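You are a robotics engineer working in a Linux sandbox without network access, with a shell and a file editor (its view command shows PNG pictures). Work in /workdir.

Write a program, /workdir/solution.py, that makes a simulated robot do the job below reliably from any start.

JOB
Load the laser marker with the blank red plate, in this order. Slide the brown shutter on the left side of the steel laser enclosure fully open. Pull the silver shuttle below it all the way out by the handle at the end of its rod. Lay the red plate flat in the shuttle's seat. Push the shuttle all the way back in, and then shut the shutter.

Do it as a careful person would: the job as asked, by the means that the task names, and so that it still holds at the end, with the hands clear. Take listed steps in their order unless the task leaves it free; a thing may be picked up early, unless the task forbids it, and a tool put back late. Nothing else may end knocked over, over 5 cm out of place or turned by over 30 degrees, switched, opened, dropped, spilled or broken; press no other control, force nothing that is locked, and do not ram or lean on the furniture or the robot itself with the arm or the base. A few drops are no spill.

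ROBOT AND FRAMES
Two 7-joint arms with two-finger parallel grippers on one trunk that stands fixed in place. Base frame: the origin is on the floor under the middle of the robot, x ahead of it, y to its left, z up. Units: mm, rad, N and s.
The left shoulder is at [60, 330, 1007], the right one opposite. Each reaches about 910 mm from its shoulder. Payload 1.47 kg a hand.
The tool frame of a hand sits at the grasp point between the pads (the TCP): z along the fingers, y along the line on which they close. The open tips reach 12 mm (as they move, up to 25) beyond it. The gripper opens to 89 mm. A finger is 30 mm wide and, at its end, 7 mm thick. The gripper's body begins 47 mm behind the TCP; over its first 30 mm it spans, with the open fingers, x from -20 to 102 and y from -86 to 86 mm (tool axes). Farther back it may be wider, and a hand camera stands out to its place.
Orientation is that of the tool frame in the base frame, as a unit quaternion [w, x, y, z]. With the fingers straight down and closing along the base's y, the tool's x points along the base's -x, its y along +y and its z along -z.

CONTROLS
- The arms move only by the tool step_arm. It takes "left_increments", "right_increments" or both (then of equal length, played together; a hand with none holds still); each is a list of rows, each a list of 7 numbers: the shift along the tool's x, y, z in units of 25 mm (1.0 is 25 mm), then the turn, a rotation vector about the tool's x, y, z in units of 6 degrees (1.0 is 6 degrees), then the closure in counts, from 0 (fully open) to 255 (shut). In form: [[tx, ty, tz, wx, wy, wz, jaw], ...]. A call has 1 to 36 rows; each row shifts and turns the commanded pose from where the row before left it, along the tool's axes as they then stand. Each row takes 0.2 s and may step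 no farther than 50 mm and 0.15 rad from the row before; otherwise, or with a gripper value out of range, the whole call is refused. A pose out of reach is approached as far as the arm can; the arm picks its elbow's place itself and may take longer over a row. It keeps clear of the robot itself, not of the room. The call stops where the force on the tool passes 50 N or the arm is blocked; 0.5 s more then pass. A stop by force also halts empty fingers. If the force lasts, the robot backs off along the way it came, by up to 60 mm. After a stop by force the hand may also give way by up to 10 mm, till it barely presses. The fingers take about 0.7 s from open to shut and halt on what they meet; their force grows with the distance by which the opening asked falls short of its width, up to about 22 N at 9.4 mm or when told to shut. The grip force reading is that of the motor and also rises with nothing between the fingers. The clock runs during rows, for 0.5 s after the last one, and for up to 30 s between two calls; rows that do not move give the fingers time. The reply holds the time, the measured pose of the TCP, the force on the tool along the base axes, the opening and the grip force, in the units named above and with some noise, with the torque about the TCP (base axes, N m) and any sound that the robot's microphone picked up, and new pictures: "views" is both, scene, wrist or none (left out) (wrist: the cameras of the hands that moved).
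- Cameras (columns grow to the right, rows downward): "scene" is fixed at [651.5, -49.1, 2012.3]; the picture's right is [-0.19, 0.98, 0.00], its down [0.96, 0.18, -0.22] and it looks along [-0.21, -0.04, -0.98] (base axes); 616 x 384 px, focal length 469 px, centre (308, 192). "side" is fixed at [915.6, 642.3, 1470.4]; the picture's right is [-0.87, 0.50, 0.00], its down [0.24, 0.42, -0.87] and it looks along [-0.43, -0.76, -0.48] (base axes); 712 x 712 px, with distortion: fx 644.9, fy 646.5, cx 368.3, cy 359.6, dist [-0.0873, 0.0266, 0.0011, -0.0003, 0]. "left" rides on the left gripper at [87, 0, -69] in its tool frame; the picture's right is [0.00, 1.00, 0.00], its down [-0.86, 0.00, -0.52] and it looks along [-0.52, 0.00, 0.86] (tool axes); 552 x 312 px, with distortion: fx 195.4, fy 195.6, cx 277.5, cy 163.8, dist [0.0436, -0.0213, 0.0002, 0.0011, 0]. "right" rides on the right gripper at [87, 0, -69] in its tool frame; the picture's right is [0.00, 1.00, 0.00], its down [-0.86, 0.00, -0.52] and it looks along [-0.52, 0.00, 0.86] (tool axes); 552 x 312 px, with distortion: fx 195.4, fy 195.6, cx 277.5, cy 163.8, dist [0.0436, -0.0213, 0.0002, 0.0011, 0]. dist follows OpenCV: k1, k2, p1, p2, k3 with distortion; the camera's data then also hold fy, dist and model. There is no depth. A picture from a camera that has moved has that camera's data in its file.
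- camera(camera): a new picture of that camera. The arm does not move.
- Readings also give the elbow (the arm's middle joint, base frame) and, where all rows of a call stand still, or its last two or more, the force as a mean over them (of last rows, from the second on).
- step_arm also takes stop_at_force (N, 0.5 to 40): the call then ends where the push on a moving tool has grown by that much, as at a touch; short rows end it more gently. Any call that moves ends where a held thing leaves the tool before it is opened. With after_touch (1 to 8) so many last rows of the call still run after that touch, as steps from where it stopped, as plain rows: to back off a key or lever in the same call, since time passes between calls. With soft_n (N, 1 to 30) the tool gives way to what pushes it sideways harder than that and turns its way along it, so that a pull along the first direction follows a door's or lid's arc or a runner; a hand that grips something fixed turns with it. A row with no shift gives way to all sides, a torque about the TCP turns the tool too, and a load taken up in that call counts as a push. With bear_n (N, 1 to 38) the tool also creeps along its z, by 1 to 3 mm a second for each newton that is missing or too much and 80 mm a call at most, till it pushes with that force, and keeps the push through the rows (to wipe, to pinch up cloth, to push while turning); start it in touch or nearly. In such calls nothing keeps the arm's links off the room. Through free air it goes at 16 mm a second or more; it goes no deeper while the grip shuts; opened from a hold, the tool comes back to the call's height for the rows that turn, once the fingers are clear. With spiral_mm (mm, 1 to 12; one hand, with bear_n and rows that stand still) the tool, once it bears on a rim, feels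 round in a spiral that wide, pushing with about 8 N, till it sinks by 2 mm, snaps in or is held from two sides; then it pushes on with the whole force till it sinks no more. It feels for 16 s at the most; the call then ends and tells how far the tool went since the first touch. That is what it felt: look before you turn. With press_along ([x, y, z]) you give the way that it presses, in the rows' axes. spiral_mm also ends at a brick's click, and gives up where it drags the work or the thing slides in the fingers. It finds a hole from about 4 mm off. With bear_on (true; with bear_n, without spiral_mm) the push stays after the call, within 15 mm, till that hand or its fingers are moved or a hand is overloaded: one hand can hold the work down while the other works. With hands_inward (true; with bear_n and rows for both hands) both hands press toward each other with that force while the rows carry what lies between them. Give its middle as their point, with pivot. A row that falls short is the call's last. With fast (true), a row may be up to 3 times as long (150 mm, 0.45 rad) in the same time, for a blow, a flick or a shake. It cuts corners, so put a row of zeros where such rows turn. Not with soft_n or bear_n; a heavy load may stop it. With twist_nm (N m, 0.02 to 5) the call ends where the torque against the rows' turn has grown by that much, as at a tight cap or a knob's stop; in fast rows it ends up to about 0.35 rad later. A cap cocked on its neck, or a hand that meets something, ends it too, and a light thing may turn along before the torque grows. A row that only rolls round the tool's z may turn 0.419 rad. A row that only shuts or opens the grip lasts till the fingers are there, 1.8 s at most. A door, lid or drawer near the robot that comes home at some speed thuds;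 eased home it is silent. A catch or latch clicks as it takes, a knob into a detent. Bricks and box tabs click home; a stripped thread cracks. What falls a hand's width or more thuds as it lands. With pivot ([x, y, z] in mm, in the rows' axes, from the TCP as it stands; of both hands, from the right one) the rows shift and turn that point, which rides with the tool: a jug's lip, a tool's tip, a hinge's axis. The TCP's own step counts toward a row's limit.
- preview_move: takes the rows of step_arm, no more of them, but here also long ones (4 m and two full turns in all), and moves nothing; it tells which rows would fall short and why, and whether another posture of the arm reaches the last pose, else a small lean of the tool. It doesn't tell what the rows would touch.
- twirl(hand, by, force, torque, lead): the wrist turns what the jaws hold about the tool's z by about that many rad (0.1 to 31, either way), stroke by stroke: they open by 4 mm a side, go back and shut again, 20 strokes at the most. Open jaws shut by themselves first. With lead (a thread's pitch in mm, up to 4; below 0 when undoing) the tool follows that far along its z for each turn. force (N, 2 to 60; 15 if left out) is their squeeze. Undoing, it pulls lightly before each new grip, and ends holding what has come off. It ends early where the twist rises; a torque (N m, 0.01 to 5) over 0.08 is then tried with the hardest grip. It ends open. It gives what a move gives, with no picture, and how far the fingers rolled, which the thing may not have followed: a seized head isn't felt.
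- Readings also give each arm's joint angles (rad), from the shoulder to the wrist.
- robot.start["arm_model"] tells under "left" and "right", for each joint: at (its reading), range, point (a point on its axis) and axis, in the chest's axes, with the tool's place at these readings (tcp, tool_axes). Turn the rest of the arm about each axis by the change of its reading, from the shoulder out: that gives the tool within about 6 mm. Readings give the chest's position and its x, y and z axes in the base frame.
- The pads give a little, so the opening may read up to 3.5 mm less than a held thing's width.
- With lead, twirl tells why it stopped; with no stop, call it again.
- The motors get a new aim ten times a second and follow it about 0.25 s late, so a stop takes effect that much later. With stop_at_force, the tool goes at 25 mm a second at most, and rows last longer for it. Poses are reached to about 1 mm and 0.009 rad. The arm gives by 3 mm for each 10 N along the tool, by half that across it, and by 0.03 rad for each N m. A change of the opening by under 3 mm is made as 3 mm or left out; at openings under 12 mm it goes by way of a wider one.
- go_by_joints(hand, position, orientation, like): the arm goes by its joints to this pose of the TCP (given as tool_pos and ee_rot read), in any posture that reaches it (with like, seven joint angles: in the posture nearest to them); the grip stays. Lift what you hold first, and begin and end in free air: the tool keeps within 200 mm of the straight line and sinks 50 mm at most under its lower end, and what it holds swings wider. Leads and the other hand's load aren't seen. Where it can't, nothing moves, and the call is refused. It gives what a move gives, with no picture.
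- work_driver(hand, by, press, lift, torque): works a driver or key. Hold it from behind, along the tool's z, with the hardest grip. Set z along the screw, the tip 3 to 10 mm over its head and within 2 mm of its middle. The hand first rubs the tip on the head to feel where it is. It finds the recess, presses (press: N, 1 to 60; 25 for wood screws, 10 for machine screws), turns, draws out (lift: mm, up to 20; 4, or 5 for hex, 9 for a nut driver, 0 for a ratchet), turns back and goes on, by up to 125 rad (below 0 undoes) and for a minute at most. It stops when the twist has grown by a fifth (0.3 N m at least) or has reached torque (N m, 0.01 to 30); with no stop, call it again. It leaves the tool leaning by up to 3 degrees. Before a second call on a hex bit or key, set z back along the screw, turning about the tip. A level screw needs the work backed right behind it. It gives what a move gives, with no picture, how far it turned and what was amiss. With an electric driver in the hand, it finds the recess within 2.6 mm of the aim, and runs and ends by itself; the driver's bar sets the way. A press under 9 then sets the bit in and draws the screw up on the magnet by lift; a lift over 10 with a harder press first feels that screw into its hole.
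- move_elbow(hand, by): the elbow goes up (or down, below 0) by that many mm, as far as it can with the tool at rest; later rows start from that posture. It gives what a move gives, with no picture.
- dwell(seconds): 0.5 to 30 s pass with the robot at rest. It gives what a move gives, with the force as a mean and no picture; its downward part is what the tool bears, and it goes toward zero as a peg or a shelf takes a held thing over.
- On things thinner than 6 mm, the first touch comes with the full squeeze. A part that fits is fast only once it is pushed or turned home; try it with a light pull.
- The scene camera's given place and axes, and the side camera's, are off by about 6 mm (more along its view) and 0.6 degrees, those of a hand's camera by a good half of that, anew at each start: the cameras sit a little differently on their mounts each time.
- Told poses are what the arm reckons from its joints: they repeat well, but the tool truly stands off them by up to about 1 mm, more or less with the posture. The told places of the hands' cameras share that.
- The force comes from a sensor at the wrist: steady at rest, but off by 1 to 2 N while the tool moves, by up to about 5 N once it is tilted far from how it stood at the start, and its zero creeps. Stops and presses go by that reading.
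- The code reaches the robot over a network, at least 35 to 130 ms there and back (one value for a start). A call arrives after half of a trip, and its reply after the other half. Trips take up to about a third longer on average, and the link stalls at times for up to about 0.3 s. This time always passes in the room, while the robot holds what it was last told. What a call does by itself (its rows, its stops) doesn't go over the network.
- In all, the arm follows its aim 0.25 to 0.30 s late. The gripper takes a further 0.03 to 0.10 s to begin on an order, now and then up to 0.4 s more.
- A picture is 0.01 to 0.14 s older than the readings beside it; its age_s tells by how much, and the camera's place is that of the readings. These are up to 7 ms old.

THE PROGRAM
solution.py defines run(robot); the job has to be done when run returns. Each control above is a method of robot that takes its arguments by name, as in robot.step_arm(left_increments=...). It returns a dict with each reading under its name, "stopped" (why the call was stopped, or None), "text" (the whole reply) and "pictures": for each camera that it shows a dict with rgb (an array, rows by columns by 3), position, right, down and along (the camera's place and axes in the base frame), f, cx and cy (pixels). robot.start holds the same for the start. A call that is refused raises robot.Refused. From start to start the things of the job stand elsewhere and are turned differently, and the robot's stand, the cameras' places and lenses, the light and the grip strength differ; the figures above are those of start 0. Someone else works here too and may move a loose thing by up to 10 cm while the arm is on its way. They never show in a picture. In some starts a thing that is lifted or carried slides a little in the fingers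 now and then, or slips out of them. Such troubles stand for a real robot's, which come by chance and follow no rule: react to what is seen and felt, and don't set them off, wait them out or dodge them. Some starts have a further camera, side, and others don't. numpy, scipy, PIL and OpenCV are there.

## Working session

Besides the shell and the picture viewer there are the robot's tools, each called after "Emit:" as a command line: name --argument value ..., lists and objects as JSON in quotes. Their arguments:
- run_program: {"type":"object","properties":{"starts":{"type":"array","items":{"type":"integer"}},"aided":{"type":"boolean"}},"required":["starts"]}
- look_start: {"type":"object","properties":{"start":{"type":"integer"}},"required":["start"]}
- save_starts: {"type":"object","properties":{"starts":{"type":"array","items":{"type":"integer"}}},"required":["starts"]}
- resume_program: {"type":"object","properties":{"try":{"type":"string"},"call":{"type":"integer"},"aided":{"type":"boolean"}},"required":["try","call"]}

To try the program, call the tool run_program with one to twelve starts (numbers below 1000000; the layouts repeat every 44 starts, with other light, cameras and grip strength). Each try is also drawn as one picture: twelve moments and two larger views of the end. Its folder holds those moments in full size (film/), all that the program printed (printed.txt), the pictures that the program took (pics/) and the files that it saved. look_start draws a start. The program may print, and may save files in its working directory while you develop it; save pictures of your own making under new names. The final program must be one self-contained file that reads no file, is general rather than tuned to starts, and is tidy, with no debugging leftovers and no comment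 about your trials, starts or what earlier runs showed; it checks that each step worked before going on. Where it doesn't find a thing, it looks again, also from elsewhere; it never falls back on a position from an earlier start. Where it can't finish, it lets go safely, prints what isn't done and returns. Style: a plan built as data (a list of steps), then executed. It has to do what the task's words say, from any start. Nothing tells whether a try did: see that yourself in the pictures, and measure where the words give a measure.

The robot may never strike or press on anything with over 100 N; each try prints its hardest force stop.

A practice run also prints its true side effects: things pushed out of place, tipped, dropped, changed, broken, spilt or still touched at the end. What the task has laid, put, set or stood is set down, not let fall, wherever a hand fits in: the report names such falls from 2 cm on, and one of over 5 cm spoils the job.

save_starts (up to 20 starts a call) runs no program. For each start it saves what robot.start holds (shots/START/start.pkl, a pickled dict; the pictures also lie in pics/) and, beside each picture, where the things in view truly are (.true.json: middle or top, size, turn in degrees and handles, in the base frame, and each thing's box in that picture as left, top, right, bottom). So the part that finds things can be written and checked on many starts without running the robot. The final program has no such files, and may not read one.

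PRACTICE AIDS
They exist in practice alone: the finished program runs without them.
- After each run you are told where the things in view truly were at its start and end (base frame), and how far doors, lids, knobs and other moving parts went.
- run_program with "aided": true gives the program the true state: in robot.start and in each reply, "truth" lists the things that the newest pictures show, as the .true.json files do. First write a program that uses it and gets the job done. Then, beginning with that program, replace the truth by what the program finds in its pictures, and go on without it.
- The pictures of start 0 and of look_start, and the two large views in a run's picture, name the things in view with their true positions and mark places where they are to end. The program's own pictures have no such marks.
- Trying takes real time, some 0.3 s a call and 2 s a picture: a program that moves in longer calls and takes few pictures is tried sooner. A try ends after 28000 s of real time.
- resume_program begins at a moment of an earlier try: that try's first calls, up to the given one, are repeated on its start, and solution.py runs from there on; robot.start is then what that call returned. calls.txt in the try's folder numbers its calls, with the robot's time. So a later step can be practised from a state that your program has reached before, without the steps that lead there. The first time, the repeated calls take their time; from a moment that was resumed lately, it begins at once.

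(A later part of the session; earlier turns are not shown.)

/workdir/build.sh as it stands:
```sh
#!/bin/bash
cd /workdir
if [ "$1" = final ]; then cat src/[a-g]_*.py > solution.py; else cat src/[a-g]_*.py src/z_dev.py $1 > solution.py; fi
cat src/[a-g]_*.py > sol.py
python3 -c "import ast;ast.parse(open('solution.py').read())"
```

```bash
cd /workdir && cat src/e_station.py src/g_plan.py src/z_dev.py
```

```text
# ---------------------------------------------------------------- getting clear

def park(arm):
    """Take a hand high up and out to its own side."""
    side = 1 if arm.name == "left" else -1
    ways = [heading(side * np.radians(angle)) for angle in (50, 30, 70, 10, 90)]
    spots = [arm.linkage.shoulder + 270 * way + 290 * UP for way in ways]
    poses = [inverse(arm.cell.station) @ tool_pose(spot, -UP, heading(bearing(way) + np.pi / 2))
             for spot, way in zip(spots, ways)]
    if min(np.linalg.norm((arm.tool() - T)[:3, 3]) for T in poses) > 20:
        arm.travel(poses[np.argmax(np.minimum(arm.assess(poses, OPEN)[1], 70))])


def make_way_for(arm):
    park(arm.cell.other(arm))


def park_hands(cell):
    for arm in cell.arms:
        park(arm)


def hands_are_clear(cell):
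    return all(arm.clearance()[0] > TRAVEL_MARGIN for arm in cell.arms)


def back_off(cell):
    """Draw the hands back from whatever they are close to, letting go of all but the plate."""
    for arm in cell.arms if cell.station is not None else []:
        if arm.clearance()[0] < 12:
            if arm.held is None and arm.opening == 0:
                arm.grip(min(arm.read("width") + 14, OPEN))
            back = -arm.aimed()[:3, 2]
            arm.withdraw([40 * back] + [30 * back + 30 * way for way in COMPASS])


# ---------------------------------------------------------------- finding the station

SURVEY = [((-140, 150, 1130), 90), ((-130, 50, 1060), 150), ((-80, 40, 1040), 30), ((-70, 40, 1030), 90)]


def leaned(arm, poses, pivots=None):
    """The poses, tipped about the station's y axis as little as the arm's reach asks for."""
    pivots = [T[:3, 3] for T in poses] if pivots is None else pivots
    outward = AHEAD * np.sign(arm.shoulder()[0])
    for angle in np.radians([0, 2, 4, 6, 8, 11, 14, 18, 23, 30]):
        tipped = [pose(p, outward * angle) @ shifted(T, -p) for T, p in zip(poses, pivots)]
        q, reached = arm.linkage.postures(arm.cell.station @ np.array(tipped))
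        if reached.all() and q[:, 3].min() > STRAIGHTEST_ELBOW + 0.06:
            return tipped
    raise Failure(f"the {arm.name} arm does not reach far enough")


def glance_round(cell):
    """Pictures from all cameras, and from the hands' again after they have rolled a little."""
    views = [cell.look(name) for name in cell.fixed_cameras()]
    for arm in cell.arms:
        views.append(cell.look(arm.name))
        roll = -np.sign(arm.read("joint angles")[6]) * arm.linkage.sense
        arm.run_through([arm.aim @ pose(rotvec=UP * roll * ROW_TURN * k) for k in range(1, 8)])
        views.append(cell.look(arm.name))
    return views


def spot_station(cell):
    """Find the station to a few centimetres, and choose the arm that works it."""
    for _ in range(3):
        station, score = rough_station(cell.views)
        if score > 0.62:
            cell.station = station
            cell.worker = min(cell.arms, key=lambda arm: np.linalg.norm(arm.shoulder()[:2]))
            return
        cell.views += glance_round(cell)
    raise Failure("the laser marker is not in sight")


def survey_station(cell):
    """Measure the station's place, and how the working hand's camera sits, from several close views."""
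    arm = cell.worker
    outline = Outline(GREEN_BORDERS, TABLE, 4.0)
    spread = [20, 20, 0.03] + [3] * 3 + [0.006] * 3
    sights = []

    def place(x, view):
        return inverse(view.pose @ pose(x[3:6], x[6:])) @ cell.station @ pose([x[0], x[1], 0], UP * x[2])

    for position, azimuth in SURVEY:
        arm.travel(leaned(arm, [tool_pose(position, -UP, heading(np.radians(azimuth)))])[0])
        view = cell.look(arm.name)
        cell.views.append(view)
        if not sights:
            closer = rough_station([view])[0]
            change = inverse(cell.station) @ closer
            if np.linalg.norm(change[:3, 3]) < 60 and np.linalg.norm(rotvec_of(change)) < 0.1:
                cell.station = closer
        spans = (8, 4, 4) if sights else (20, 10, 5, 4)
        sights.append((view, view.green_over_red()))
        x, confirmed = fit_outline(outline, sights, place, spread, spans, 3.0)
        if confirmed[0].mean() < 0.4:
            raise Failure("the borders of the covering do not show where they should")
        cell.station = cell.station @ pose([x[0], x[1], 0], UP * x[2])
        arm.mount = pose(x[3:6], x[6:])
    cell.measured = confirmed.mean() > 0.35


def find_station(cell):
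    spot_station(cell)
    make_way_for(cell.worker)
    survey_station(cell)


def station_is_measured(cell):
    return cell.measured


# ---------------------------------------------------------------- shutter and shuttle

SHUTTER_HAND = tool_pose(SHUTTER_GRIP, heading(np.radians(-40)), AHEAD)
SHUTTLE_HAND = tool_pose(SHUTTLE_GRIP, (0, -0.12, -1), AHEAD)
SEAT_VIEW = tool_pose((0, 12, 1000), -UP, AHEAD)
HANDLE_OPENING = 46.0
HANDLE_WIDTH = (17.0, 31.0)


def holds_handle(arm):
    return HANDLE_WIDTH[0] < arm.read("width") < HANDLE_WIDTH[1]


def take_handle(arm, grip, stand_off):
    make_way_for(arm)
    arm.grip(HANDLE_OPENING)
    arm.travel(stand_off)
    arm.move(grip, stop_at_force=8)
    arm.grip(0)
    if not holds_handle(arm):
        raise Failure("the handle is not between the fingers")


def slide_to_stop(arm, grip, way, end):
    """Move a held handle along its way and ease it onto its stop at `end`. Gives how far along it is."""
    sense = 1 if end else -1
    for force in (12, 20):
        goals = arm.line(shifted(grip, way * (end + 8 * sense)), 1.5)
        arm.follow(goals[:-14][::-6][::-1] + goals[-14:], stop_at_force=force)
        along = (arm.tool() - grip)[:3, 3] @ way
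        if sense * (along - end) > -3:
            break
    if not holds_handle(arm):
        raise Failure("the handle left the fingers")
    return along


def slide_shutter(cell, height):
    arm = cell.worker
    sense = 1 if height else -1
    grip = shifted(SHUTTER_HAND, UP * cell.shutter)
    back = -50 * SHUTTER_HAND[:3, 2] + 10 * UP
    take_handle(arm, grip, shifted(grip, back))
    along = slide_to_stop(arm, SHUTTER_HAND, UP, height)
    arrived = sense * (along - height) > -3
    if height and not arrived:
        arm.feel(shifted(SHUTTER_HAND, -8 * UP), 8, pace=10)
    cell.shutter = height if arrived else max((arm.tool() - SHUTTER_HAND)[2, 3], 0.0)
    arm.grip(HANDLE_OPENING)
    arm.move(shifted(arm.aimed(), back))
    if not arrived:
        raise Failure(f"the shutter stuck {abs(along - height):.0f} mm before its stop")


def shutter_is_at(cell, height):
    """See whether the shutter's brown pane covers the steel wall above the doorway."""
    view, camera = cell.worker.look()

    def blue(x0, x1):
        points = list(itertools.product(np.linspace(x0, x1, 9), [-96], np.linspace(1055, 1100, 9)))
        return np.nanmedian(view.sample(view.rgb[..., 2], apply(inverse(camera), points)))

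    is_open = blue(0, 45) < 0.72 * blue(140, 172)
    if is_open != (cell.shutter > SHUTTER_TRAVEL / 2):
        cell.shutter = SHUTTER_TRAVEL * is_open
    return cell.shutter == height


def slide_shuttle(cell, out):
    arm = cell.worker
    sense = 1 if out else -1
    home = leaned(arm, [SHUTTLE_HAND, shifted(SHUTTLE_HAND, AHEAD * (SHUTTLE_TRAVEL + 9))])[0]

    def stand_off():
        return shifted(home, AHEAD * (cell.shuttle + (45 if cell.shuttle < SHUTTLE_TRAVEL / 2 else -45)) + 26 * UP)

    take_handle(arm, shifted(home, AHEAD * cell.shuttle), stand_off())
    along = slide_to_stop(arm, home, AHEAD, out)
    arrived = sense * (along - out) > -4
    cell.shuttle = out if arrived else along
    arm.grip(HANDLE_OPENING)
    arm.move(stand_off())
    if not arrived:
        raise Failure(f"the shuttle stuck {abs(along - out):.0f} mm before its stop")


def view_seat(cell):
    """A picture of the drawn-out seat from close above it."""
    arm = cell.worker
    arm.grip(PINCH_OPENING)
    goal, before = leaned(arm, [SEAT_VIEW, shifted(SEAT_VIEW, [0, 15, 12])])
    if np.linalg.norm((arm.tool() - goal)[:3, 3]) > 30:
        arm.travel(before)
    arm.move(goal, stop_at_force=8)
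    return arm.look()


def shuttle_is_out(cell):
    """Find the seat where it stands when the shuttle is out, and note its exact place."""
    view, camera = view_seat(cell)
    outline = Outline.rectangle(SEAT_SIZE)
    outline.points -= UP
    seat = pose(SEAT, UP * np.pi / 2)
    in_camera = inverse(camera) @ seat
    x, confirmed = fit_outline(outline, [(view, -view.rgb.mean(axis=2))],
                               lambda x, _: in_camera @ pose(x[:3], UP * x[3]), [3, 3, 0.5, 0.005], (4, 3, 3), 3.0)
    cell.seat = seat @ pose(x[:3], UP * x[3])
    return confirmed.mean() > 0.35


def shuttle_is_in(cell):
    """See whether the red plate shows inside the enclosure, where the seat of the pushed-in shuttle is."""
    view, camera = cell.worker.look()
    inside = shifted(cell.seat, -AHEAD * SHUTTLE_TRAVEL)
    points = apply(inverse(camera) @ inside, Outline.rectangle(PLATE / 2).points)
    return cell.shuttle == 0 and np.nanmean(view.sample(view.is_red(), points)) > 0.4


# ---------------------------------------------------------------- the plan

Step = namedtuple("Step", "name action check tries")

PLAN = [
    Step("find the laser marker", find_station, station_is_measured, 3),
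    Step("have the red plate within reach", bring_plate_near, plate_is_in_reach, 12),
    Step("slide the shutter fully open", partial(slide_shutter, height=SHUTTER_TRAVEL),
         partial(shutter_is_at, height=SHUTTER_TRAVEL), 3),
    Step("pull the shuttle all the way out", partial(slide_shuttle, out=SHUTTLE_TRAVEL), shuttle_is_out, 3),
    Step("lay the red plate flat in the seat", load_plate, lies_in_seat, 14),
    Step("push the shuttle all the way in", partial(slide_shuttle, out=0.0), shuttle_is_in, 3),
    Step("shut the shutter", partial(slide_shutter, height=0.0), partial(shutter_is_at, height=0.0), 3),
    Step("take the hands clear", park_hands, hands_are_clear, 3),
]


def attempt(cell, action):
    """What an action gives, or None if it fails."""
    try:
        return action(cell)
    except (Failure, cell.robot.Refused) as trouble:
        print(f"  {trouble}")
        return None


def carry_out(cell, step):
    """Try a step until its check holds. Tells whether it does."""
    def act_and_check(cell):
        step.action(cell)
        return step.check(cell)

    for _ in range(step.tries):
        if attempt(cell, act_and_check):
            return True
        attempt(cell, back_off)
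    return False


def run(robot):
    cell = Cell(robot)
    for number, step in enumerate(PLAN):
        print(step.name)
        if not carry_out(cell, step):
            for action in (put_plate_aside, back_off, park_hands):
                attempt(cell, action)
            print("Not done:", "; ".join(left.name for left in PLAN[number:]))
            return
    print("The laser marker is loaded.")


# ======== development logging
import pickle as _pk, sys as _sys, time as _time
np.set_printoptions(precision=2, suppress=True, linewidth=220)
_call = Cell.call
_shots = []
_log = open('log.txt', 'w')
def _chain():
    f = _sys._getframe(2); n = []
    while f is not None:
        if f.f_code.co_filename.endswith('solution.py') and f.f_code.co_name not in ('follow', 'run_through', 'run', 'look', '_run', '<lambda>', '<listcomp>', 'attempt', 'carry_out', 'act_and_check', 'g'): n.append(f.f_code.co_name)
        f = f.f_back
    return '<'.join(n[:3])
def _say(*a):
    print(*a, file=_log); _log.flush()
def _logged(self, control, **k):
    r = _call(self, control, **k)
    S = inverse(self.station) if self.station is not None else np.eye(4)
    if control == 'camera':
        p = dict(r['pictures'][k['camera']]); arm = next((a for a in self.arms if a.name == k['camera']), None)
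        p.update(cam=k['camera'], tag=_chain(), station=self.station, truth=r.get('truth'), mount=arm and arm.mount, tool=arm and arm.told(), held=arm and arm.held, t=r.get('t'), shutter=self.shutter, shuttle=self.shuttle, seat=self.seat, width=arm and float(arm.read('width')), plate=self.plate)
        _shots.append(p)
        tr = [(t['name'][-7:], t['now']) if 'now' in t else (apply(S, t['centre']).round(1).tolist(), t['yaw'], t.get('tilt')) for t in r.get('truth') or [] if 'now' in t or t['name'] == 'blank plate']
        _say('  pic', len(_shots) - 1, k['camera'], _chain(), tr or '')
    elif control == 'go_by_joints':
        a = next(a for a in self.arms if a.name == k['hand'])
        _say('%.1f' % r['t'], a.name[0], 'untwist', 0, (S @ a.told())[:3, 3].round(1), 'q', a.read('joint angles'), r['stopped'] or '')
    else:
        for a in self.arms:
            rows = k.get(a.name + '_increments')
            if rows:
                T = S @ a.told()
                extra = [t for t in r['text'].split('\n') if not t.startswith(('left_', 'right_', 't:', 'chest', 'stopped', 'stops so')) and 'joints allow' not in t]
                _say('%.1f' % r['t'], a.name[0], _chain(), len(rows), T[:3, 3].round(1), 'q', a.read('joint angles'), 'F', S[:3, :3] @ a.read('force'), 'w', a.read('width'), 'room %.0f/%.0f' % ((a.clearance()[0], a.room(a.read('joint angles'), np.array([[0, 0, -215., 42]]))[0]) if self.station is not None else (0, 0)), (r['stopped'] or '')[:75], extra or '')
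    return r
Cell.call = _logged
def _spy(name, show):
    f = globals()[name]
    def g(*a, **k):
        t = _time.process_time(); r = f(*a, **k); _say('    ', name, show(r, *a), 'cpu %.1f' % (_time.process_time() - t)); return r
    globals()[name] = g
def _p(T): return None if T is None else (T[:3, 3].round(1), np.degrees([np.arcsin(T[2, 0]), np.arcsin(T[2, 1]), bearing(T[:, 0])]).round(1))
_spy('fit_plate', lambda r, *a: _p(r))
_spy('handover_spot', lambda r, *a: _p(r))
_spy('poses_from_corners', lambda r, *a: [_p(T) for T in r])
_spy('fit_outline', lambda r, *a: (r[0] * np.where(np.array(a[3]) < 0.5, 57.3, 1), r[1].mean(axis=1)))
_pick = pick_plate
def pick_plate(cell, arm, grip):
    _say('    pick', arm.name, grip, _p(cell.plate), 'blue', _p(cell.blue_plate)); return _pick(cell, arm, grip)
_rake = rake_plate
def rake_plate(cell, arm, stroke, shift):
    _say('    rake', arm.name, stroke[:2], np.degrees(stroke[2:]), shift, _p(cell.plate)); return _rake(cell, arm, stroke, shift)
_run = run
_print = print
def print(*a, **k):
    _print(*a, **k)
    if 'file' not in k: _say('##', *a)
def run(robot):
    try: _run(robot)
    finally: _pk.dump(_shots, open('shots.pkl', 'wb'))
```

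```bash
cd /workdir && cat src/f_plate.py
```

```text
# ---------------------------------------------------------------- finding the plates

BENCH = (-440, 300, -100, 640)
SEARCH = [(-60, 200, TABLE), (-60, 420, TABLE), (0, 20, TABLE), (150, 250, TABLE), (-260, 100, TABLE)]
ON_TABLE = pose(UP * (TABLE + PLATE[2]))
LEVEL = [10, 10, 4, 0.004, 0.004, 0.2]
FREE = [10, 10, 6, 0.1, 0.1, 0.2]


def patch_on_table(view, mask, camera, within=BENCH):
    return coloured_patch(view, mask, inverse(ON_TABLE) @ camera, 640.0, 2.0, within)


def whole_plate(patch):
    """The pose of a patch on the table if it has a plate's size, else None."""
    if patch is None:
        return None
    box, lacking = box_round(patch)
    return ON_TABLE @ box if np.abs(lacking).max() < 10 else None


def note_blue_plate(cell, view, camera):
    found = whole_plate(patch_on_table(view, view.is_blue(), camera, (-130, 280, 90, 635)))
    if found is not None:
        cell.blue_plate = found


def rests_on_table(plate):
    return abs(plate[2, 3] - ON_TABLE[2, 3]) < 12 and plate[2, 2] > 0.995


def locate_plate(view, camera, patch, expected):
    """The pose of the plate that casts a red patch, be it flat on the table or not; None if it is unclear."""
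    box, lacking = box_round(patch)
    slack = [(-gap / 2, gap / 2) if gap > 8 else (0,) for gap in lacking]
    guesses = [ON_TABLE @ box @ pose([x, y, 0]) for x, y in itertools.product(*slack)]
    tries = [(guess, LEVEL, 2) for guess in [expected] * (expected is not None) + guesses if rests_on_table(guess)]
    tries += [(ON_TABLE @ T, FREE, 4) for T in poses_from_corners(patch, inverse(ON_TABLE) @ camera)]
    tries += [(expected, FREE, 3)] * (expected is not None)
    for guess, spread, sides in tries:
        plate = fit_plate(view, camera, guess, spread, sides)
        if plate is None:
            continue
        if rests_on_table(plate):
            sight = camera[:3, 2] / camera[2, 2]
            return pose(plate[:3, 3] + sight * (ON_TABLE - plate)[2, 3], UP * bearing(plate[:, 0]))
        if apply(plate, CORNERS)[:, 2].min() > TABLE - 4:
            return plate
    return None


def see_plate(cell, arm, expected=None):
    """Look for the red plate from where the hand is. Notes its pose, or else a hint if some of it shows."""
    view, camera = arm.look()
    note_blue_plate(cell, view, camera)
    patch = patch_on_table(view, view.is_red(), camera)
    cell.plate = None
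    if patch is not None:
        cell.plate_hint = np.r_[patch.mean(axis=0), TABLE]
        cell.plate = locate_plate(view, camera, patch, expected)


def viewpoints(cell, target):
    """Arms and tool poses from which a hand's camera has a clear view of a point, the nearest first."""
    options = []
    for arm in cell.arms:
        outward = unit((target - arm.shoulder()) * [1, 1, 0])
        poses = [tool_pose(target, lean * outward - UP, side) @ pose((-15, 0, -distance))
                 for lean in (0, 0.35, 0.8) for distance in (120, 200) for side in COMPASS]
        q, room = arm.assess(poses, opening=OPEN)
        for T, posture in zip(np.array(poses)[room > 20], q[room > 20]):
            sight_line = np.linspace(apply(T, CAMERA), target, 12)[:8]
            cost = np.abs(posture - arm.read("joint angles")).max() + 4 * (1 + T[2, 2]) + (T[2, 3] - TABLE) / 200
            options.append((cost + 3 * (cell.distance(sight_line).min() < 20), arm, T))
    return [option[1:] for option in sorted(options, key=lambda option: option[0])]


def examine(cell, target, side=None):
    """Look for the plate at a point with a hand's camera, from another side than the given one."""
    for arm, T in viewpoints(cell, target):
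        if side is None or T[:3, 0] @ side < 0.5:
            make_way_for(arm)
            arm.grip(OPEN)
            arm.travel(T)
            see_plate(cell, arm)
            return T[:3, 0]
    return None


def find_plate(cell):
    """Find the red plate: near where it was last seen, with the fixed cameras, or by searching the bench."""
    for name in cell.fixed_cameras() if cell.plate_hint is None else []:
        view = cell.look(name)
        camera = inverse(cell.station) @ view.pose
        if cell.blue_plate is None:
            note_blue_plate(cell, view, camera)
        patch = patch_on_table(view, view.is_red(), camera)
        rough = whole_plate(patch)
        if rough is not None and cell.distance(apply(rough, Outline.rectangle(PLATE - 20).points + UP)).min() > 0:
            cell.plate = rough
            return
        if patch is not None:
            cell.plate_hint = np.r_[patch.mean(axis=0), TABLE]
    for target in [cell.plate_hint] * (cell.plate_hint is not None) + SEARCH:
        side = None
        for _ in range(3):
            cell.plate_hint = None
            side = examine(cell, np.array(target, float), side)
            if cell.plate is not None:
                return
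            if cell.plate_hint is None:
                break
            target = cell.plate_hint
    cell.plate_hint = None
    raise Failure("the red plate is not in sight")


# ---------------------------------------------------------------- handling the plate

NEAR = 8.0
RAKE = 60.0
HANDY_SPOT = np.array([-110.0, 200.0, TABLE])
LOADING_GRIPS = [(end, 0, offset) for end in (1, -1) for offset in (22, 32)]
RELAY_GRIPS = [(end, lean, offset) for end in (1, -1) for lean in (0, -10, 10, -20, 20, 30, 40, 50)
               for offset in (0, -18, 18, -32, 32)]


def seen_from_end(plate, end):
    return plate if end > 0 else plate @ pose(rotvec=UP * np.pi)


def pinch_pose(plate, grip):
    """The tool pose that pinches a plate across its width, with the fingertips level with its underside.

    A grip is the end that the camera is at, the degrees by which the fingers lean toward that end,
    and how far toward it they touch.
    """
    end, lean, offset = grip
    T = tool_pose((0, 0, 0), (np.sin(np.radians(lean)), 0, -np.cos(np.radians(lean))), (1, 0, 0))
    lowest = apply(T, [-FINGER_HALF * np.sign(lean), 0, tip_length(PLATE[1])])
    return seen_from_end(plate, end) @ shifted(T, [offset, 0, -PLATE[2]] - lowest)


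def hover(arm, T):
    """The pose from which the hand comes down to one at the table, or to one at the shuttle."""
    if T[2, 3] > SEAT[2] + 10:
        return shifted(T, 17 * UP + 8 * AHEAD)
    return shifted(T, 38 * UP + 16 * unit((arm.shoulder() - T[:3, 3]) * [1, 1, 0]))


def effort(arm, poses, opening, held=None, shuttle=None):
    """How awkward it is to work at each pose at the table; infinite where it cannot be done."""
    state = dict(opening=opening, held=held, shuttle=shuttle)
    q, room = arm.assess([shifted(T, UP * NEAR) for T in poses], **state)
    cost = (40 * np.maximum(0.9 - q[:, 3], 0) + 30 * np.maximum(np.abs(q[:, 6]) - 2.4, 0)
            + 8 * np.abs(q[:, 4]) + np.where(room > 4, 0, np.inf))
    fit = np.flatnonzero(np.isfinite(cost))
    if len(fit):
        cost[fit] += np.maximum(40 - arm.room(q[fit], NO_HAND, shuttle), 0)
        room = arm.assess([hover(arm, poses[k]) for k in fit], **state)[1]
        cost[fit] += np.where(room > 10, np.maximum(30 - room, 0), np.inf)
    return cost


def loading_effort(cell, plates):
    """For each plate pose and each loading grip, the effort to take it once the shuttle is out."""
    poses = [pinch_pose(plate, grip) for plate in plates for grip in LOADING_GRIPS]
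    cost = effort(cell.worker, poses, PINCH_OPENING, shuttle=SHUTTLE_TRAVEL)
    cost += [4 * (1 - T[1, 0]) for T in poses]
    return cost.reshape(len(plates), -1) + [0.3 * grip[2] for grip in LOADING_GRIPS]


def plate_is_in_reach(cell):
    return cell.plate is not None and np.isfinite(loading_effort(cell, [cell.plate]).min())


def relay_pinches(cell):
    """The ways in which either arm can pinch the plate where it lies, the easiest first."""
    options = []
    for arm in cell.arms:
        cost = effort(arm, [pinch_pose(cell.plate, grip) for grip in RELAY_GRIPS], PINCH_OPENING)
        options += [(c + abs(grip[1]) + 0.3 * abs(grip[2]) + 8 * (arm is not cell.worker), arm, grip)
                    for c, grip in zip(cost, RELAY_GRIPS) if np.isfinite(c)]
    return [option[1:] for option in sorted(options, key=lambda option: option[0])]


def handover_spot(cell, arm, held, start):
    """Where an arm can set the plate down so that the working hand can load it; None if nowhere."""
    spots = [pose((x, y, TABLE + PLATE[2]), UP * np.radians(yaw))
             for x in range(-180, 61, 40) for y in range(170, 411, 40) for yaw in range(0, 360, 30)]
    rim = Outline.rectangle(PLATE + 40, 15, 0).points + UP * 6
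    spots = [spot for spot, room in zip(spots, cell.distance(np.array([apply(spot, rim) for spot in spots])))
             if room.min() > 4]
    cost = effort(arm, [spot @ inverse(held) for spot in spots], PINCH_OPENING)
    spots, cost = [spot for spot, c in zip(spots, cost) if np.isfinite(c)], cost[np.isfinite(cost)]
    if not spots:
        return None
    cost += 2 * loading_effort(cell, spots).min(axis=1)
    cost += [0.03 * np.linalg.norm((spot - start)[:3, 3]) + 4 * abs(rotvec_of(inverse(start) @ spot)[2])
             + 0.08 * np.linalg.norm(spot[:3, 3] - HANDY_SPOT) for spot in spots]
    return spots[np.argmin(cost)] if np.isfinite(cost.min()) else None


def come_down_on(cell, arm, work_pose):
    """Bring the hand just above work_pose(plate), correcting it by sight on the way. Gives that pose."""
    make_way_for(arm)
    arm.travel(hover(arm, work_pose(cell.plate)))
    for looks in range(4):
        expected, cell.plate_hint = cell.plate, cell.plate[:3, 3]
        see_plate(cell, arm, expected)
        if cell.plate is None:
            raise Failure("the plate is not where it was")
        cell.plate = seen_from_end(cell.plate, cell.plate[:3, 0] @ expected[:3, 0])
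        goal = work_pose(cell.plate)
        moved = np.linalg.norm((goal - work_pose(expected))[:3, 3])
        if moved > 40 or not np.isfinite(effort(arm, [goal], arm.opening)[0]):
            break
        if moved > 8:
            arm.travel(hover(arm, goal))
        arm.move(shifted(goal, UP * NEAR), stop_at_force=6)
        if looks and moved < 4:
            return goal
    raise Failure(f"the plate lies {moved:.0f} mm from where it was expected")


def pick_plate(cell, arm, grip):
    arm.grip(PINCH_OPENING)
    goal = come_down_on(cell, arm, lambda plate: pinch_pose(plate, grip))
    growth = (tip_length(PLATE[1]) - tip_length(PINCH_OPENING)) * -goal[2, 2]
    touched = arm.feel(shifted(goal, -UP * (growth + 5)), 2)
    arm.move(shifted(arm.aimed(), UP * (growth - 0.8 if touched else growth + 3)))
    plate, cell.plate = cell.plate, None
    if abs(arm.grip(0) - PLATE[1]) > 4:
        raise Failure("the fingers missed the plate")
    arm.held = inverse(goal) @ seen_from_end(plate, grip[0])
    arm.move(shifted(goal, UP * NEAR), pace=3)
    arm.withdraw([(hover(arm, goal) - arm.aimed())[:3, 3]] + [14 * UP + 80 * way for way in COMPASS])
    see_held_plate(arm)


def see_held_plate(arm):
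    """Measure how the plate sits in the fingers."""
    view, camera = arm.look()
    camera = inverse(arm.tool()) @ camera
    patch = coloured_patch(view, view.is_red(), inverse(arm.held) @ camera, 200.0, 1.0)
    if patch is not None:
        slid = pose([box_round(patch)[0][0, 3], 0, 0])
        for guess in [slid] + poses_from_corners(patch, inverse(arm.held) @ camera):
            held = fit_plate(view, camera, arm.held @ guess, FREE, 3)
            if held is not None:
                arm.held = seen_from_end(held, held[:3, 0] @ arm.held[:3, 0])
                return True
    return False


def set_down(arm, goal, opening):
    """Lower the held plate from just above its place until something bears it, and let go."""
    arm.feel(shifted(goal, -UP * 5), 2, pace=0.8)
    if (arm.tool() - goal)[2, 3] > 3:
        arm.feel(shifted(goal, -UP * 2), 6, pace=0.8)
    arm.cell.plate_hint = (arm.tool() @ arm.held)[:3, 3]
    arm.grip(opening)
    arm.move(shifted(arm.aimed(), UP * NEAR), pace=4)


def put_plate_aside(cell):
    """If a hand holds the plate, set it down on the table within the working hand's reach."""
    arm = cell.holder()
    if arm is None:
        return
    spot = handover_spot(cell, arm, arm.held, arm.tool() @ arm.held)
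    if spot is None:
        raise Failure("there is no place to set the plate down")
    arm.travel(hover(arm, spot @ inverse(arm.held)))
    see_held_plate(arm)
    goal = spot @ inverse(arm.held)
    arm.move(shifted(goal, UP * NEAR), stop_at_force=8)
    set_down(arm, goal, PINCH_OPENING)
    arm.move(hover(arm, goal))
    see_plate(cell, arm, spot)


def rake_pose(plate, stroke):
    """The pose with the shut fingertips just outside an edge of the plate, level with its underside.

    A stroke is the edge's quarter, where along it the fingers are, their lean, and which way they lean.
    """
    quarter, offset, lean, toward = stroke
    edge = plate @ pose(rotvec=UP * quarter * np.pi / 2)
    tips = apply(edge, [PLATE[quarter % 2] / 2, offset, -PLATE[2]]) + 10 * heading(bearing(edge[:, 0]))
    T = tool_pose((0, 0, 0), heading(toward) * np.sin(lean) - UP * np.cos(lean), heading(toward))
    return shifted(T, tips - apply(T, [-FINGER_HALF, 0, tip_length(0)]))


def best_rake(cell, least_gain):
    """The arm, stroke and shift of the push that brings the plate nearest to the handy spot; or None."""
    middle = apply(cell.plate, Outline.rectangle(PLATE - 16).points)
    to_go = HANDY_SPOT - cell.plate[:3, 3]
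    pushes = []
    for quarter, length in itertools.product(range(4), (RAKE, RAKE / 2)):
        shift = -length * heading(bearing((cell.plate @ pose(rotvec=UP * quarter * np.pi / 2))[:, 0]))
        gain = np.linalg.norm(to_go) - np.linalg.norm(to_go - shift)
        if gain > least_gain and (cell.distance(middle + shift) < 1).sum() <= (cell.distance(middle) < 1).sum():
            pushes.append((gain, quarter, shift))
    for _, quarter, shift in sorted(pushes, key=lambda push: -push[0]):
        normal, options = -unit(shift), []
        for arm in cell.arms:
            outward = unit((cell.plate[:3, 3] - arm.shoulder()) * [1, 1, 0])
            ways = [normal, normal + outward] if normal @ outward > 0.2 else [normal, -normal, outward]
            strokes = [(quarter, offset, np.radians(lean), bearing(way))
                       for offset in ((-42, -30, -15, 0, 15, 30, 42) if quarter % 2 else (-15, 0, 15))
                       for lean in (0, 15, 30, 40, 47, 54, 60) for way in ways]
            poses = [rake_pose(cell.plate, stroke) for stroke in strokes]
            cost = sum(effort(arm, [shifted(T, share * shift) for T in poses], 0) for share in (0, 0.5, 1)) / 2
            options += [(c + np.degrees(s[2]) + 0.5 * abs(s[1]) + 10 * (arm is cell.worker), arm, s)
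                        for c, s in zip(cost, strokes) if np.isfinite(c)]
        if options:
            return (*min(options, key=lambda option: option[0])[1:], shift)
    return None


def rake_plate(cell, arm, stroke, shift):
    """Push the plate along the table with the shut fingertips behind one of its edges."""
    arm.grip(0)
    goal = come_down_on(cell, arm, lambda plate: rake_pose(plate, stroke))
    touched = arm.feel(shifted(goal, -UP * 6), 2)
    start, cell.plate = arm.aimed(), None
    bearing_down = dict(bear_n=4, press_along=(-start[2, :3]).tolist()) if touched else {}
    arm.follow(arm.line(shifted(start, shift), 4), stop_at_force=14, **bearing_down)
    arm.aim = arm.told()
    arm.move(shifted(arm.aimed(), 16 * UP - 3 * unit(shift)), pace=6)
    arm.move(hover(arm, shifted(arm.aimed(), -16 * UP)))
    see_plate(cell, arm)


def bring_plate_near(cell):
    """Unless the working hand can take the plate where it lies, move it toward where it can."""
    put_plate_aside(cell)
    if cell.plate is None:
        find_plate(cell)
    if plate_is_in_reach(cell) or lies_in_seat(cell):
        return
    for arm, grip in relay_pinches(cell)[:6]:
        start = seen_from_end(cell.plate, grip[0])
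        if handover_spot(cell, arm, inverse(pinch_pose(cell.plate, grip)) @ start, start) is not None:
            pick_plate(cell, arm, grip)
            put_plate_aside(cell)
            return
    shuttle_hinders = cell.shuttle > 0 and not lies_on_shuttle(cell)
    rake = best_rake(cell, 5 if shuttle_hinders else -RAKE)
    if rake is not None:
        rake_plate(cell, *rake)
    elif shuttle_hinders:
        slide_shuttle(cell, 0.0)
    else:
        cell.plate_hint, cell.plate = cell.plate[:3, 3], None
        raise Failure("no hand can get at the plate")


# ---------------------------------------------------------------- laying the plate in the seat

# Offsets from the seat: low over the mat, up, in between the handle and the light barrier, and
# along the rod, so that a plate that slips has the least way to fall.
WAY_IN = [(-110, 165, -22), (-95, 140, 15), (-40, 101, 15), (0, 100, 14), (0, 12, 13), (0, 0, 7)]


def lies_on_shuttle(cell):
    return cell.plate[2, 3] > SEAT[2] - 10


def lies_in_seat(cell):
    if cell.plate is None or cell.seat is None:
        return False
    corners = apply(inverse(cell.seat) @ cell.plate, CORNERS)
    return bool((np.abs(corners) < [*(SEAT_SIZE / 2 + 0.8), 3.0]).all())


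def seat_poses(cell, way):
    """The tool poses that take the held plate through these offsets from the seat."""
    arm = cell.worker
    plates = [shifted(cell.seat, offset) for offset in way]
    poses = [leaned(arm, [plate @ inverse(arm.held)], [plate[:3, 3]])[0] for plate in plates]
    if arm.assess(poses, PLATE[1], arm.held)[1].min() < 0:
        raise Failure("the plate sits too awkwardly in the fingers")
    return poses


def lay_plate(cell, way):
    arm = cell.worker
    arm.travel(seat_poses(cell, way)[0])
    see_held_plate(arm)
    arm.run_through(paced([arm.aim, *cell.station @ seat_poses(cell, way)[:-1]], 10))
    for looks in range(4):
        see_held_plate(arm)
        goal = seat_poses(cell, way[-1:])[0]
        if looks and np.linalg.norm((goal - arm.tool())[:2, 3]) < 0.7:
            break
        arm.move(goal @ inverse(arm.tool()) @ arm.aimed(), pace=4, stop_at_force=5)
    set_down(arm, shifted(arm.aimed(), -UP * way[-1][2]), 61)


def load_plate(cell):
    arm = cell.worker
    bring_plate_near(cell)
    if lies_in_seat(cell) or not plate_is_in_reach(cell):
        return
    if cell.shuttle != SHUTTLE_TRAVEL:
        slide_shuttle(cell, SHUTTLE_TRAVEL)
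    way = WAY_IN[-2:] if lies_on_shuttle(cell) else WAY_IN
    pick_plate(cell, arm, LOADING_GRIPS[np.argmin(loading_effort(cell, [cell.plate])[0])])
    lay_plate(cell, way)
    view, camera = view_seat(cell)
    cell.plate = fit_plate(view, camera, cell.seat, FREE, 3)
```

```bash
cd /workdir && cat ed.py lg.sh vs.py && ./build.sh && wc -l solution.py
```

```text
def sub(p, pairs):
    s=open('/workdir/src/'+p).read()
    for a,b in pairs:
        if isinstance(a,tuple):
            i=s.index(a[0]); j=s.index(a[1],i) if a[1] else len(s); s=s[:i]+b+s[j:]; continue
        assert s.count(a)==1, (p, a, s.count(a))
        s=s.replace(a,b)
    open('/workdir/src/'+p,'w').write(s)
#!/bin/bash
# lg.sh RUN [from] [to]
grep -v "fit_outline" runs/$1*/log.txt | sed "s/('shutter', \([-0-9.]*\))/sh\1/; s/('shuttle', \([-0-9.]*\))/su\1/; s/array//g; s/stopped in row \([0-9]*\) ([a-z]* hand)/STOP\1/; s/the force on the tool changed by as much as//; s/  */ /g; s/cpu 0.[01]//" | cut -c1-${W:-220} | sed -n "${2:-1},${3:-999}p"
import sys,pickle,numpy as np,cv2
from PIL import Image
run=sys.argv[1]; k=float(sys.argv[2]); n=int(sys.argv[3]); ids=[int(a) for a in sys.argv[4:]]
import glob
sh=pickle.load(open(glob.glob(f'/workdir/runs/{run}*/shots.pkl')[0],'rb'))
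if not ids: ids=range(len(sh))
ims=[]
for i in ids:
    im=cv2.resize(sh[i]['rgb'],None,fx=k,fy=k,interpolation=cv2.INTER_CUBIC); cv2.putText(im,f"{i} {sh[i].get('tag','')}",(5,20),0,0.6,(255,0,255),2); ims.append(im)
H=max(i.shape[0] for i in ims);W=max(i.shape[1] for i in ims)
ims=[np.pad(i,((0,H-i.shape[0]),(0,W-i.shape[1]),(0,0))) for i in ims]
while len(ims)%n: ims.append(ims[0]*0)
Image.fromarray(np.vstack([np.hstack(ims[k:k+n]) for k in range(0,len(ims),n)])).save('/workdir/v/a.png')
1509 solution.py
```

Emit:
run_program --starts '[4,6,16,28,39,9,0,27]' --aided true

```text
start 4: the program ran to its end; ended at 224 s after 107 calls; force stops 0; side effects: none; picture: runs/014_start4/film.png
truly, at the start (base frame, mm): laser shutter middle [564.0, -381.0, 999.0], slid to -0.0 (shut 0.0, open 100.0); marking shuttle middle [561.0, -434.0, 948.0], slid to 0.0 (shut 0.0, open 150.0); blank plate middle [759.0, 29.0, 901.0], turned -79.0 degrees; electric screwdriver middle [825.0, -69.0, 1102.0], turned -90.0 degrees; blank plate middle [560.0, 260.0, 901.0], turned -90.0 degrees
truly, at the end (base frame, mm): laser shutter middle [564.0, -381.0, 999.0], slid to -0.0 (shut 0.0, open 100.0); marking shuttle middle [561.0, -434.0, 948.0], slid to -0.0 (shut 0.0, open 150.0); blank plate middle [561.0, -469.0, 955.0], turned -89.0 degrees
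truly, parts that move: laser shutter slides from 0 (shut) to 100 (open) mm: -0 at the start, -0 to 100 on the way, -0 at the end; marking shuttle slides from 0 (shut) to 150 (open) mm: 0 at the start, 0 to 150 on the way, -0 at the end
find the laser marker
have the red plate within reach
slide the shutter fully open
pull the shuttle all the way out
lay the red plate flat in the seat
push the shuttle all the way in
shut the shutter
take the hands clear
The laser marker is loaded.

start 6: the program ran to its end; ended at 267 s after 136 calls; force stops 0; side effects: none; picture: runs/014_start6/film.png
truly, at the start (base frame, mm): laser shutter middle [714.0, -331.0, 999.0], slid to -0.0 (shut 0.0, open 100.0); marking shuttle middle [711.0, -384.0, 948.0], slid to 0.0 (shut 0.0, open 150.0); blank plate middle [892.0, 73.0, 901.0], turned -92.0 degrees; blank plate middle [672.0, 190.0, 901.0], turned -90.0 degrees
truly, at the end (base frame, mm): laser shutter middle [714.0, -331.0, 999.0], slid to -0.0 (shut 0.0, open 100.0); marking shuttle middle [711.0, -384.0, 948.0], slid to -0.0 (shut 0.0, open 150.0); blank plate middle [711.0, -420.0, 955.0], turned -90.0 degrees
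truly, parts that move: laser shutter slides from 0 (shut) to 100 (open) mm: -0 at the start, -0 to 100 on the way, -0 at the end; marking shuttle slides from 0 (shut) to 150 (open) mm: 0 at the start, 0 to 150 on the way, -0 at the end
find the laser marker
have the red plate within reach
  the plate left the fingers
slide the shutter fully open
pull the shuttle all the way out
lay the red plate flat in the seat
push the shuttle all the way in
shut the shutter
take the hands clear
The laser marker is loaded.

start 16: the program ran to its end; ended at 287 s after 149 calls; force stops 0; side effects: none; picture: runs/014_start16/film.png
truly, at the start (base frame, mm): laser shutter middle [664.0, -281.0, 999.0], slid to -0.0 (shut 0.0, open 100.0); marking shuttle middle [661.0, -334.0, 948.0], slid to 0.0 (shut 0.0, open 150.0); blank plate middle [856.0, 33.0, 901.0], turned -97.0 degrees
truly, at the end (base frame, mm): laser shutter middle [664.0, -281.0, 999.0], slid to -0.0 (shut 0.0, open 100.0); marking shuttle middle [661.0, -334.0, 948.0], slid to -0.0 (shut 0.0, open 150.0); blank plate middle [661.0, -369.0, 955.0], turned -90.0 degrees
truly, parts that move: laser shutter slides from 0 (shut) to 100 (open) mm: -0 at the start, -0 to 100 on the way, -0 at the end; marking shuttle slides from 0 (shut) to 150 (open) mm: 0 at the start, 0 to 150 on the way, -0 at the end
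find the laser marker
have the red plate within reach
  the plate lies 12 mm from where it was expected
  the plate left the fingers
slide the shutter fully open
pull the shuttle all the way out
lay the red plate flat in the seat
push the shuttle all the way in
shut the shutter
take the hands clear
The laser marker is loaded.

start 28: the program ran to its end; ended at 272 s after 158 calls; force stops 0; side effects: none; picture: runs/014_start28/film.png
truly, at the start (base frame, mm): laser shutter middle [764.0, -381.0, 999.0], slid to -0.0 (shut 0.0, open 100.0); marking shuttle middle [761.0, -434.0, 948.0], slid to 0.0 (shut 0.0, open 150.0); blank plate middle [838.0, -43.0, 901.0], turned 166.0 degrees; blank plate middle [760.0, 61.0, 901.0], turned -90.0 degrees
truly, at the end (base frame, mm): laser shutter middle [764.0, -381.0, 999.0], slid to -0.0 (shut 0.0, open 100.0); marking shuttle middle [761.0, -434.0, 948.0], slid to 0.0 (shut 0.0, open 150.0); blank plate middle [761.0, -470.0, 955.0], turned 90.0 degrees
truly, parts that move: laser shutter slides from 0 (shut) to 100 (open) mm: -0 at the start, -0 to 100 on the way, -0 at the end; marking shuttle slides from 0 (shut) to 150 (open) mm: 0 at the start, 0 to 150 on the way, 0 at the end
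find the laser marker
have the red plate within reach
slide the shutter fully open
pull the shuttle all the way out
lay the red plate flat in the seat
  the plate sits too awkwardly in the fingers
  the plate sits too awkwardly in the fingers
push the shuttle all the way in
shut the shutter
take the hands clear
The laser marker is loaded.

start 39: the program ran to its end; ended at 198 s after 101 calls; force stops 0; side effects: none; picture: runs/014_start39/film.png
truly, at the start (base frame, mm): laser shutter middle [564.0, -381.0, 999.0], slid to -0.0 (shut 0.0, open 100.0); marking shuttle middle [561.0, -434.0, 948.0], slid to 0.0 (shut 0.0, open 150.0); blank plate middle [603.0, -103.0, 901.0], turned -70.0 degrees; blank plate middle [487.0, 140.0, 901.0], turned -90.0 degrees; electric screwdriver middle [825.0, -69.0, 1102.0], turned -90.0 degrees
truly, at the end (base frame, mm): laser shutter middle [564.0, -381.0, 999.0], slid to -0.0 (shut 0.0, open 100.0); marking shuttle middle [561.0, -434.0, 948.0], slid to -0.0 (shut 0.0, open 150.0); blank plate middle [561.0, -469.0, 955.0], turned -89.0 degrees
truly, parts that move: laser shutter slides from 0 (shut) to 100 (open) mm: -0 at the start, -0 to 100 on the way, -0 at the end; marking shuttle slides from 0 (shut) to 150 (open) mm: 0 at the start, 0 to 150 on the way, -0 at the end
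find the laser marker
have the red plate within reach
slide the shutter fully open
pull the shuttle all the way out
lay the red plate flat in the seat
push the shuttle all the way in
shut the shutter
take the hands clear
The laser marker is loaded.

start 9: the program ran to its end; ended at 203 s after 102 calls; force stops 0; side effects: none; picture: runs/014_start9/film.png
truly, at the start (base frame, mm): laser shutter middle [664.0, -381.0, 999.0], slid to -0.0 (shut 0.0, open 100.0); marking shuttle middle [661.0, -434.0, 948.0], slid to 0.0 (shut 0.0, open 150.0); blank plate middle [728.0, -24.0, 901.0], turned -67.0 degrees
truly, at the end (base frame, mm): laser shutter middle [664.0, -381.0, 999.0], slid to -0.0 (shut 0.0, open 100.0); marking shuttle middle [661.0, -434.0, 948.0], slid to -0.0 (shut 0.0, open 150.0); blank plate middle [661.0, -470.0, 955.0], turned -90.0 degrees
truly, parts that move: laser shutter slides from 0 (shut) to 100 (open) mm: -0 at the start, -0 to 100 on the way, -0 at the end; marking shuttle slides from 0 (shut) to 150 (open) mm: 0 at the start, 0 to 150 on the way, -0 at the end
find the laser marker
have the red plate within reach
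  the plate lies 97 mm from where it was expected
slide the shutter fully open
pull the shuttle all the way out
lay the red plate flat in the seat
push the shuttle all the way in
shut the shutter
take the hands clear
The laser marker is loaded.

start 0: the program ran to its end; ended at 234 s after 116 calls; force stops 0; side effects: none; picture: runs/014_start0/film.png
truly, at the start (base frame, mm): laser shutter middle [664.0, -281.0, 999.0], slid to -0.0 (shut 0.0, open 100.0); marking shuttle middle [661.0, -334.0, 948.0], slid to 0.0 (shut 0.0, open 150.0); blank plate middle [668.0, 234.0, 901.0], turned 51.0 degrees
truly, at the end (base frame, mm): laser shutter middle [664.0, -281.0, 999.0], slid to -0.0 (shut 0.0, open 100.0); marking shuttle middle [661.0, -334.0, 948.0], slid to -0.0 (shut 0.0, open 150.0); blank plate middle [661.0, -370.0, 955.0], turned 90.0 degrees
truly, parts that move: laser shutter slides from 0 (shut) to 100 (open) mm: -0 at the start, -0 to 100 on the way, -0 at the end; marking shuttle slides from 0 (shut) to 150 (open) mm: 0 at the start, 0 to 150 on the way, -0 at the end
find the laser marker
have the red plate within reach
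slide the shutter fully open
pull the shuttle all the way out
lay the red plate flat in the seat
push the shuttle all the way in
shut the shutter
take the hands clear
The laser marker is loaded.

start 27: the program ran to its end; ended at 210 s after 102 calls; force stops 0; side effects: none; picture: runs/014_start27/film.png
truly, at the start (base frame, mm): laser shutter middle [201.0, -810.0, 999.0], slid to -0.0 (shut 0.0, open 100.0); marking shuttle middle [161.0, -845.0, 948.0], slid to 0.0 (shut 0.0, open 150.0); blank plate middle [488.0, -751.0, 901.0], turned -36.0 degrees
truly, at the end (base frame, mm): laser shutter middle [201.0, -810.0, 999.0], slid to -0.0 (shut 0.0, open 100.0); marking shuttle middle [161.0, -845.0, 948.0], slid to -0.0 (shut 0.0, open 150.0); blank plate middle [135.0, -870.0, 955.0], turned 46.0 degrees
truly, parts that move: laser shutter slides from 0 (shut) to 100 (open) mm: -0 at the start, -0 to 100 on the way, -0 at the end; marking shuttle slides from 0 (shut) to 150 (open) mm: 0 at the start, 0 to 150 on the way, -0 at the end
find the laser marker
have the red plate within reach
slide the shutter fully open
pull the shuttle all the way out
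lay the red plate flat in the seat
  the plate lies 99 mm from where it was expected
push the shuttle all the way in
shut the shutter
take the hands clear
The laser marker is loaded.
```

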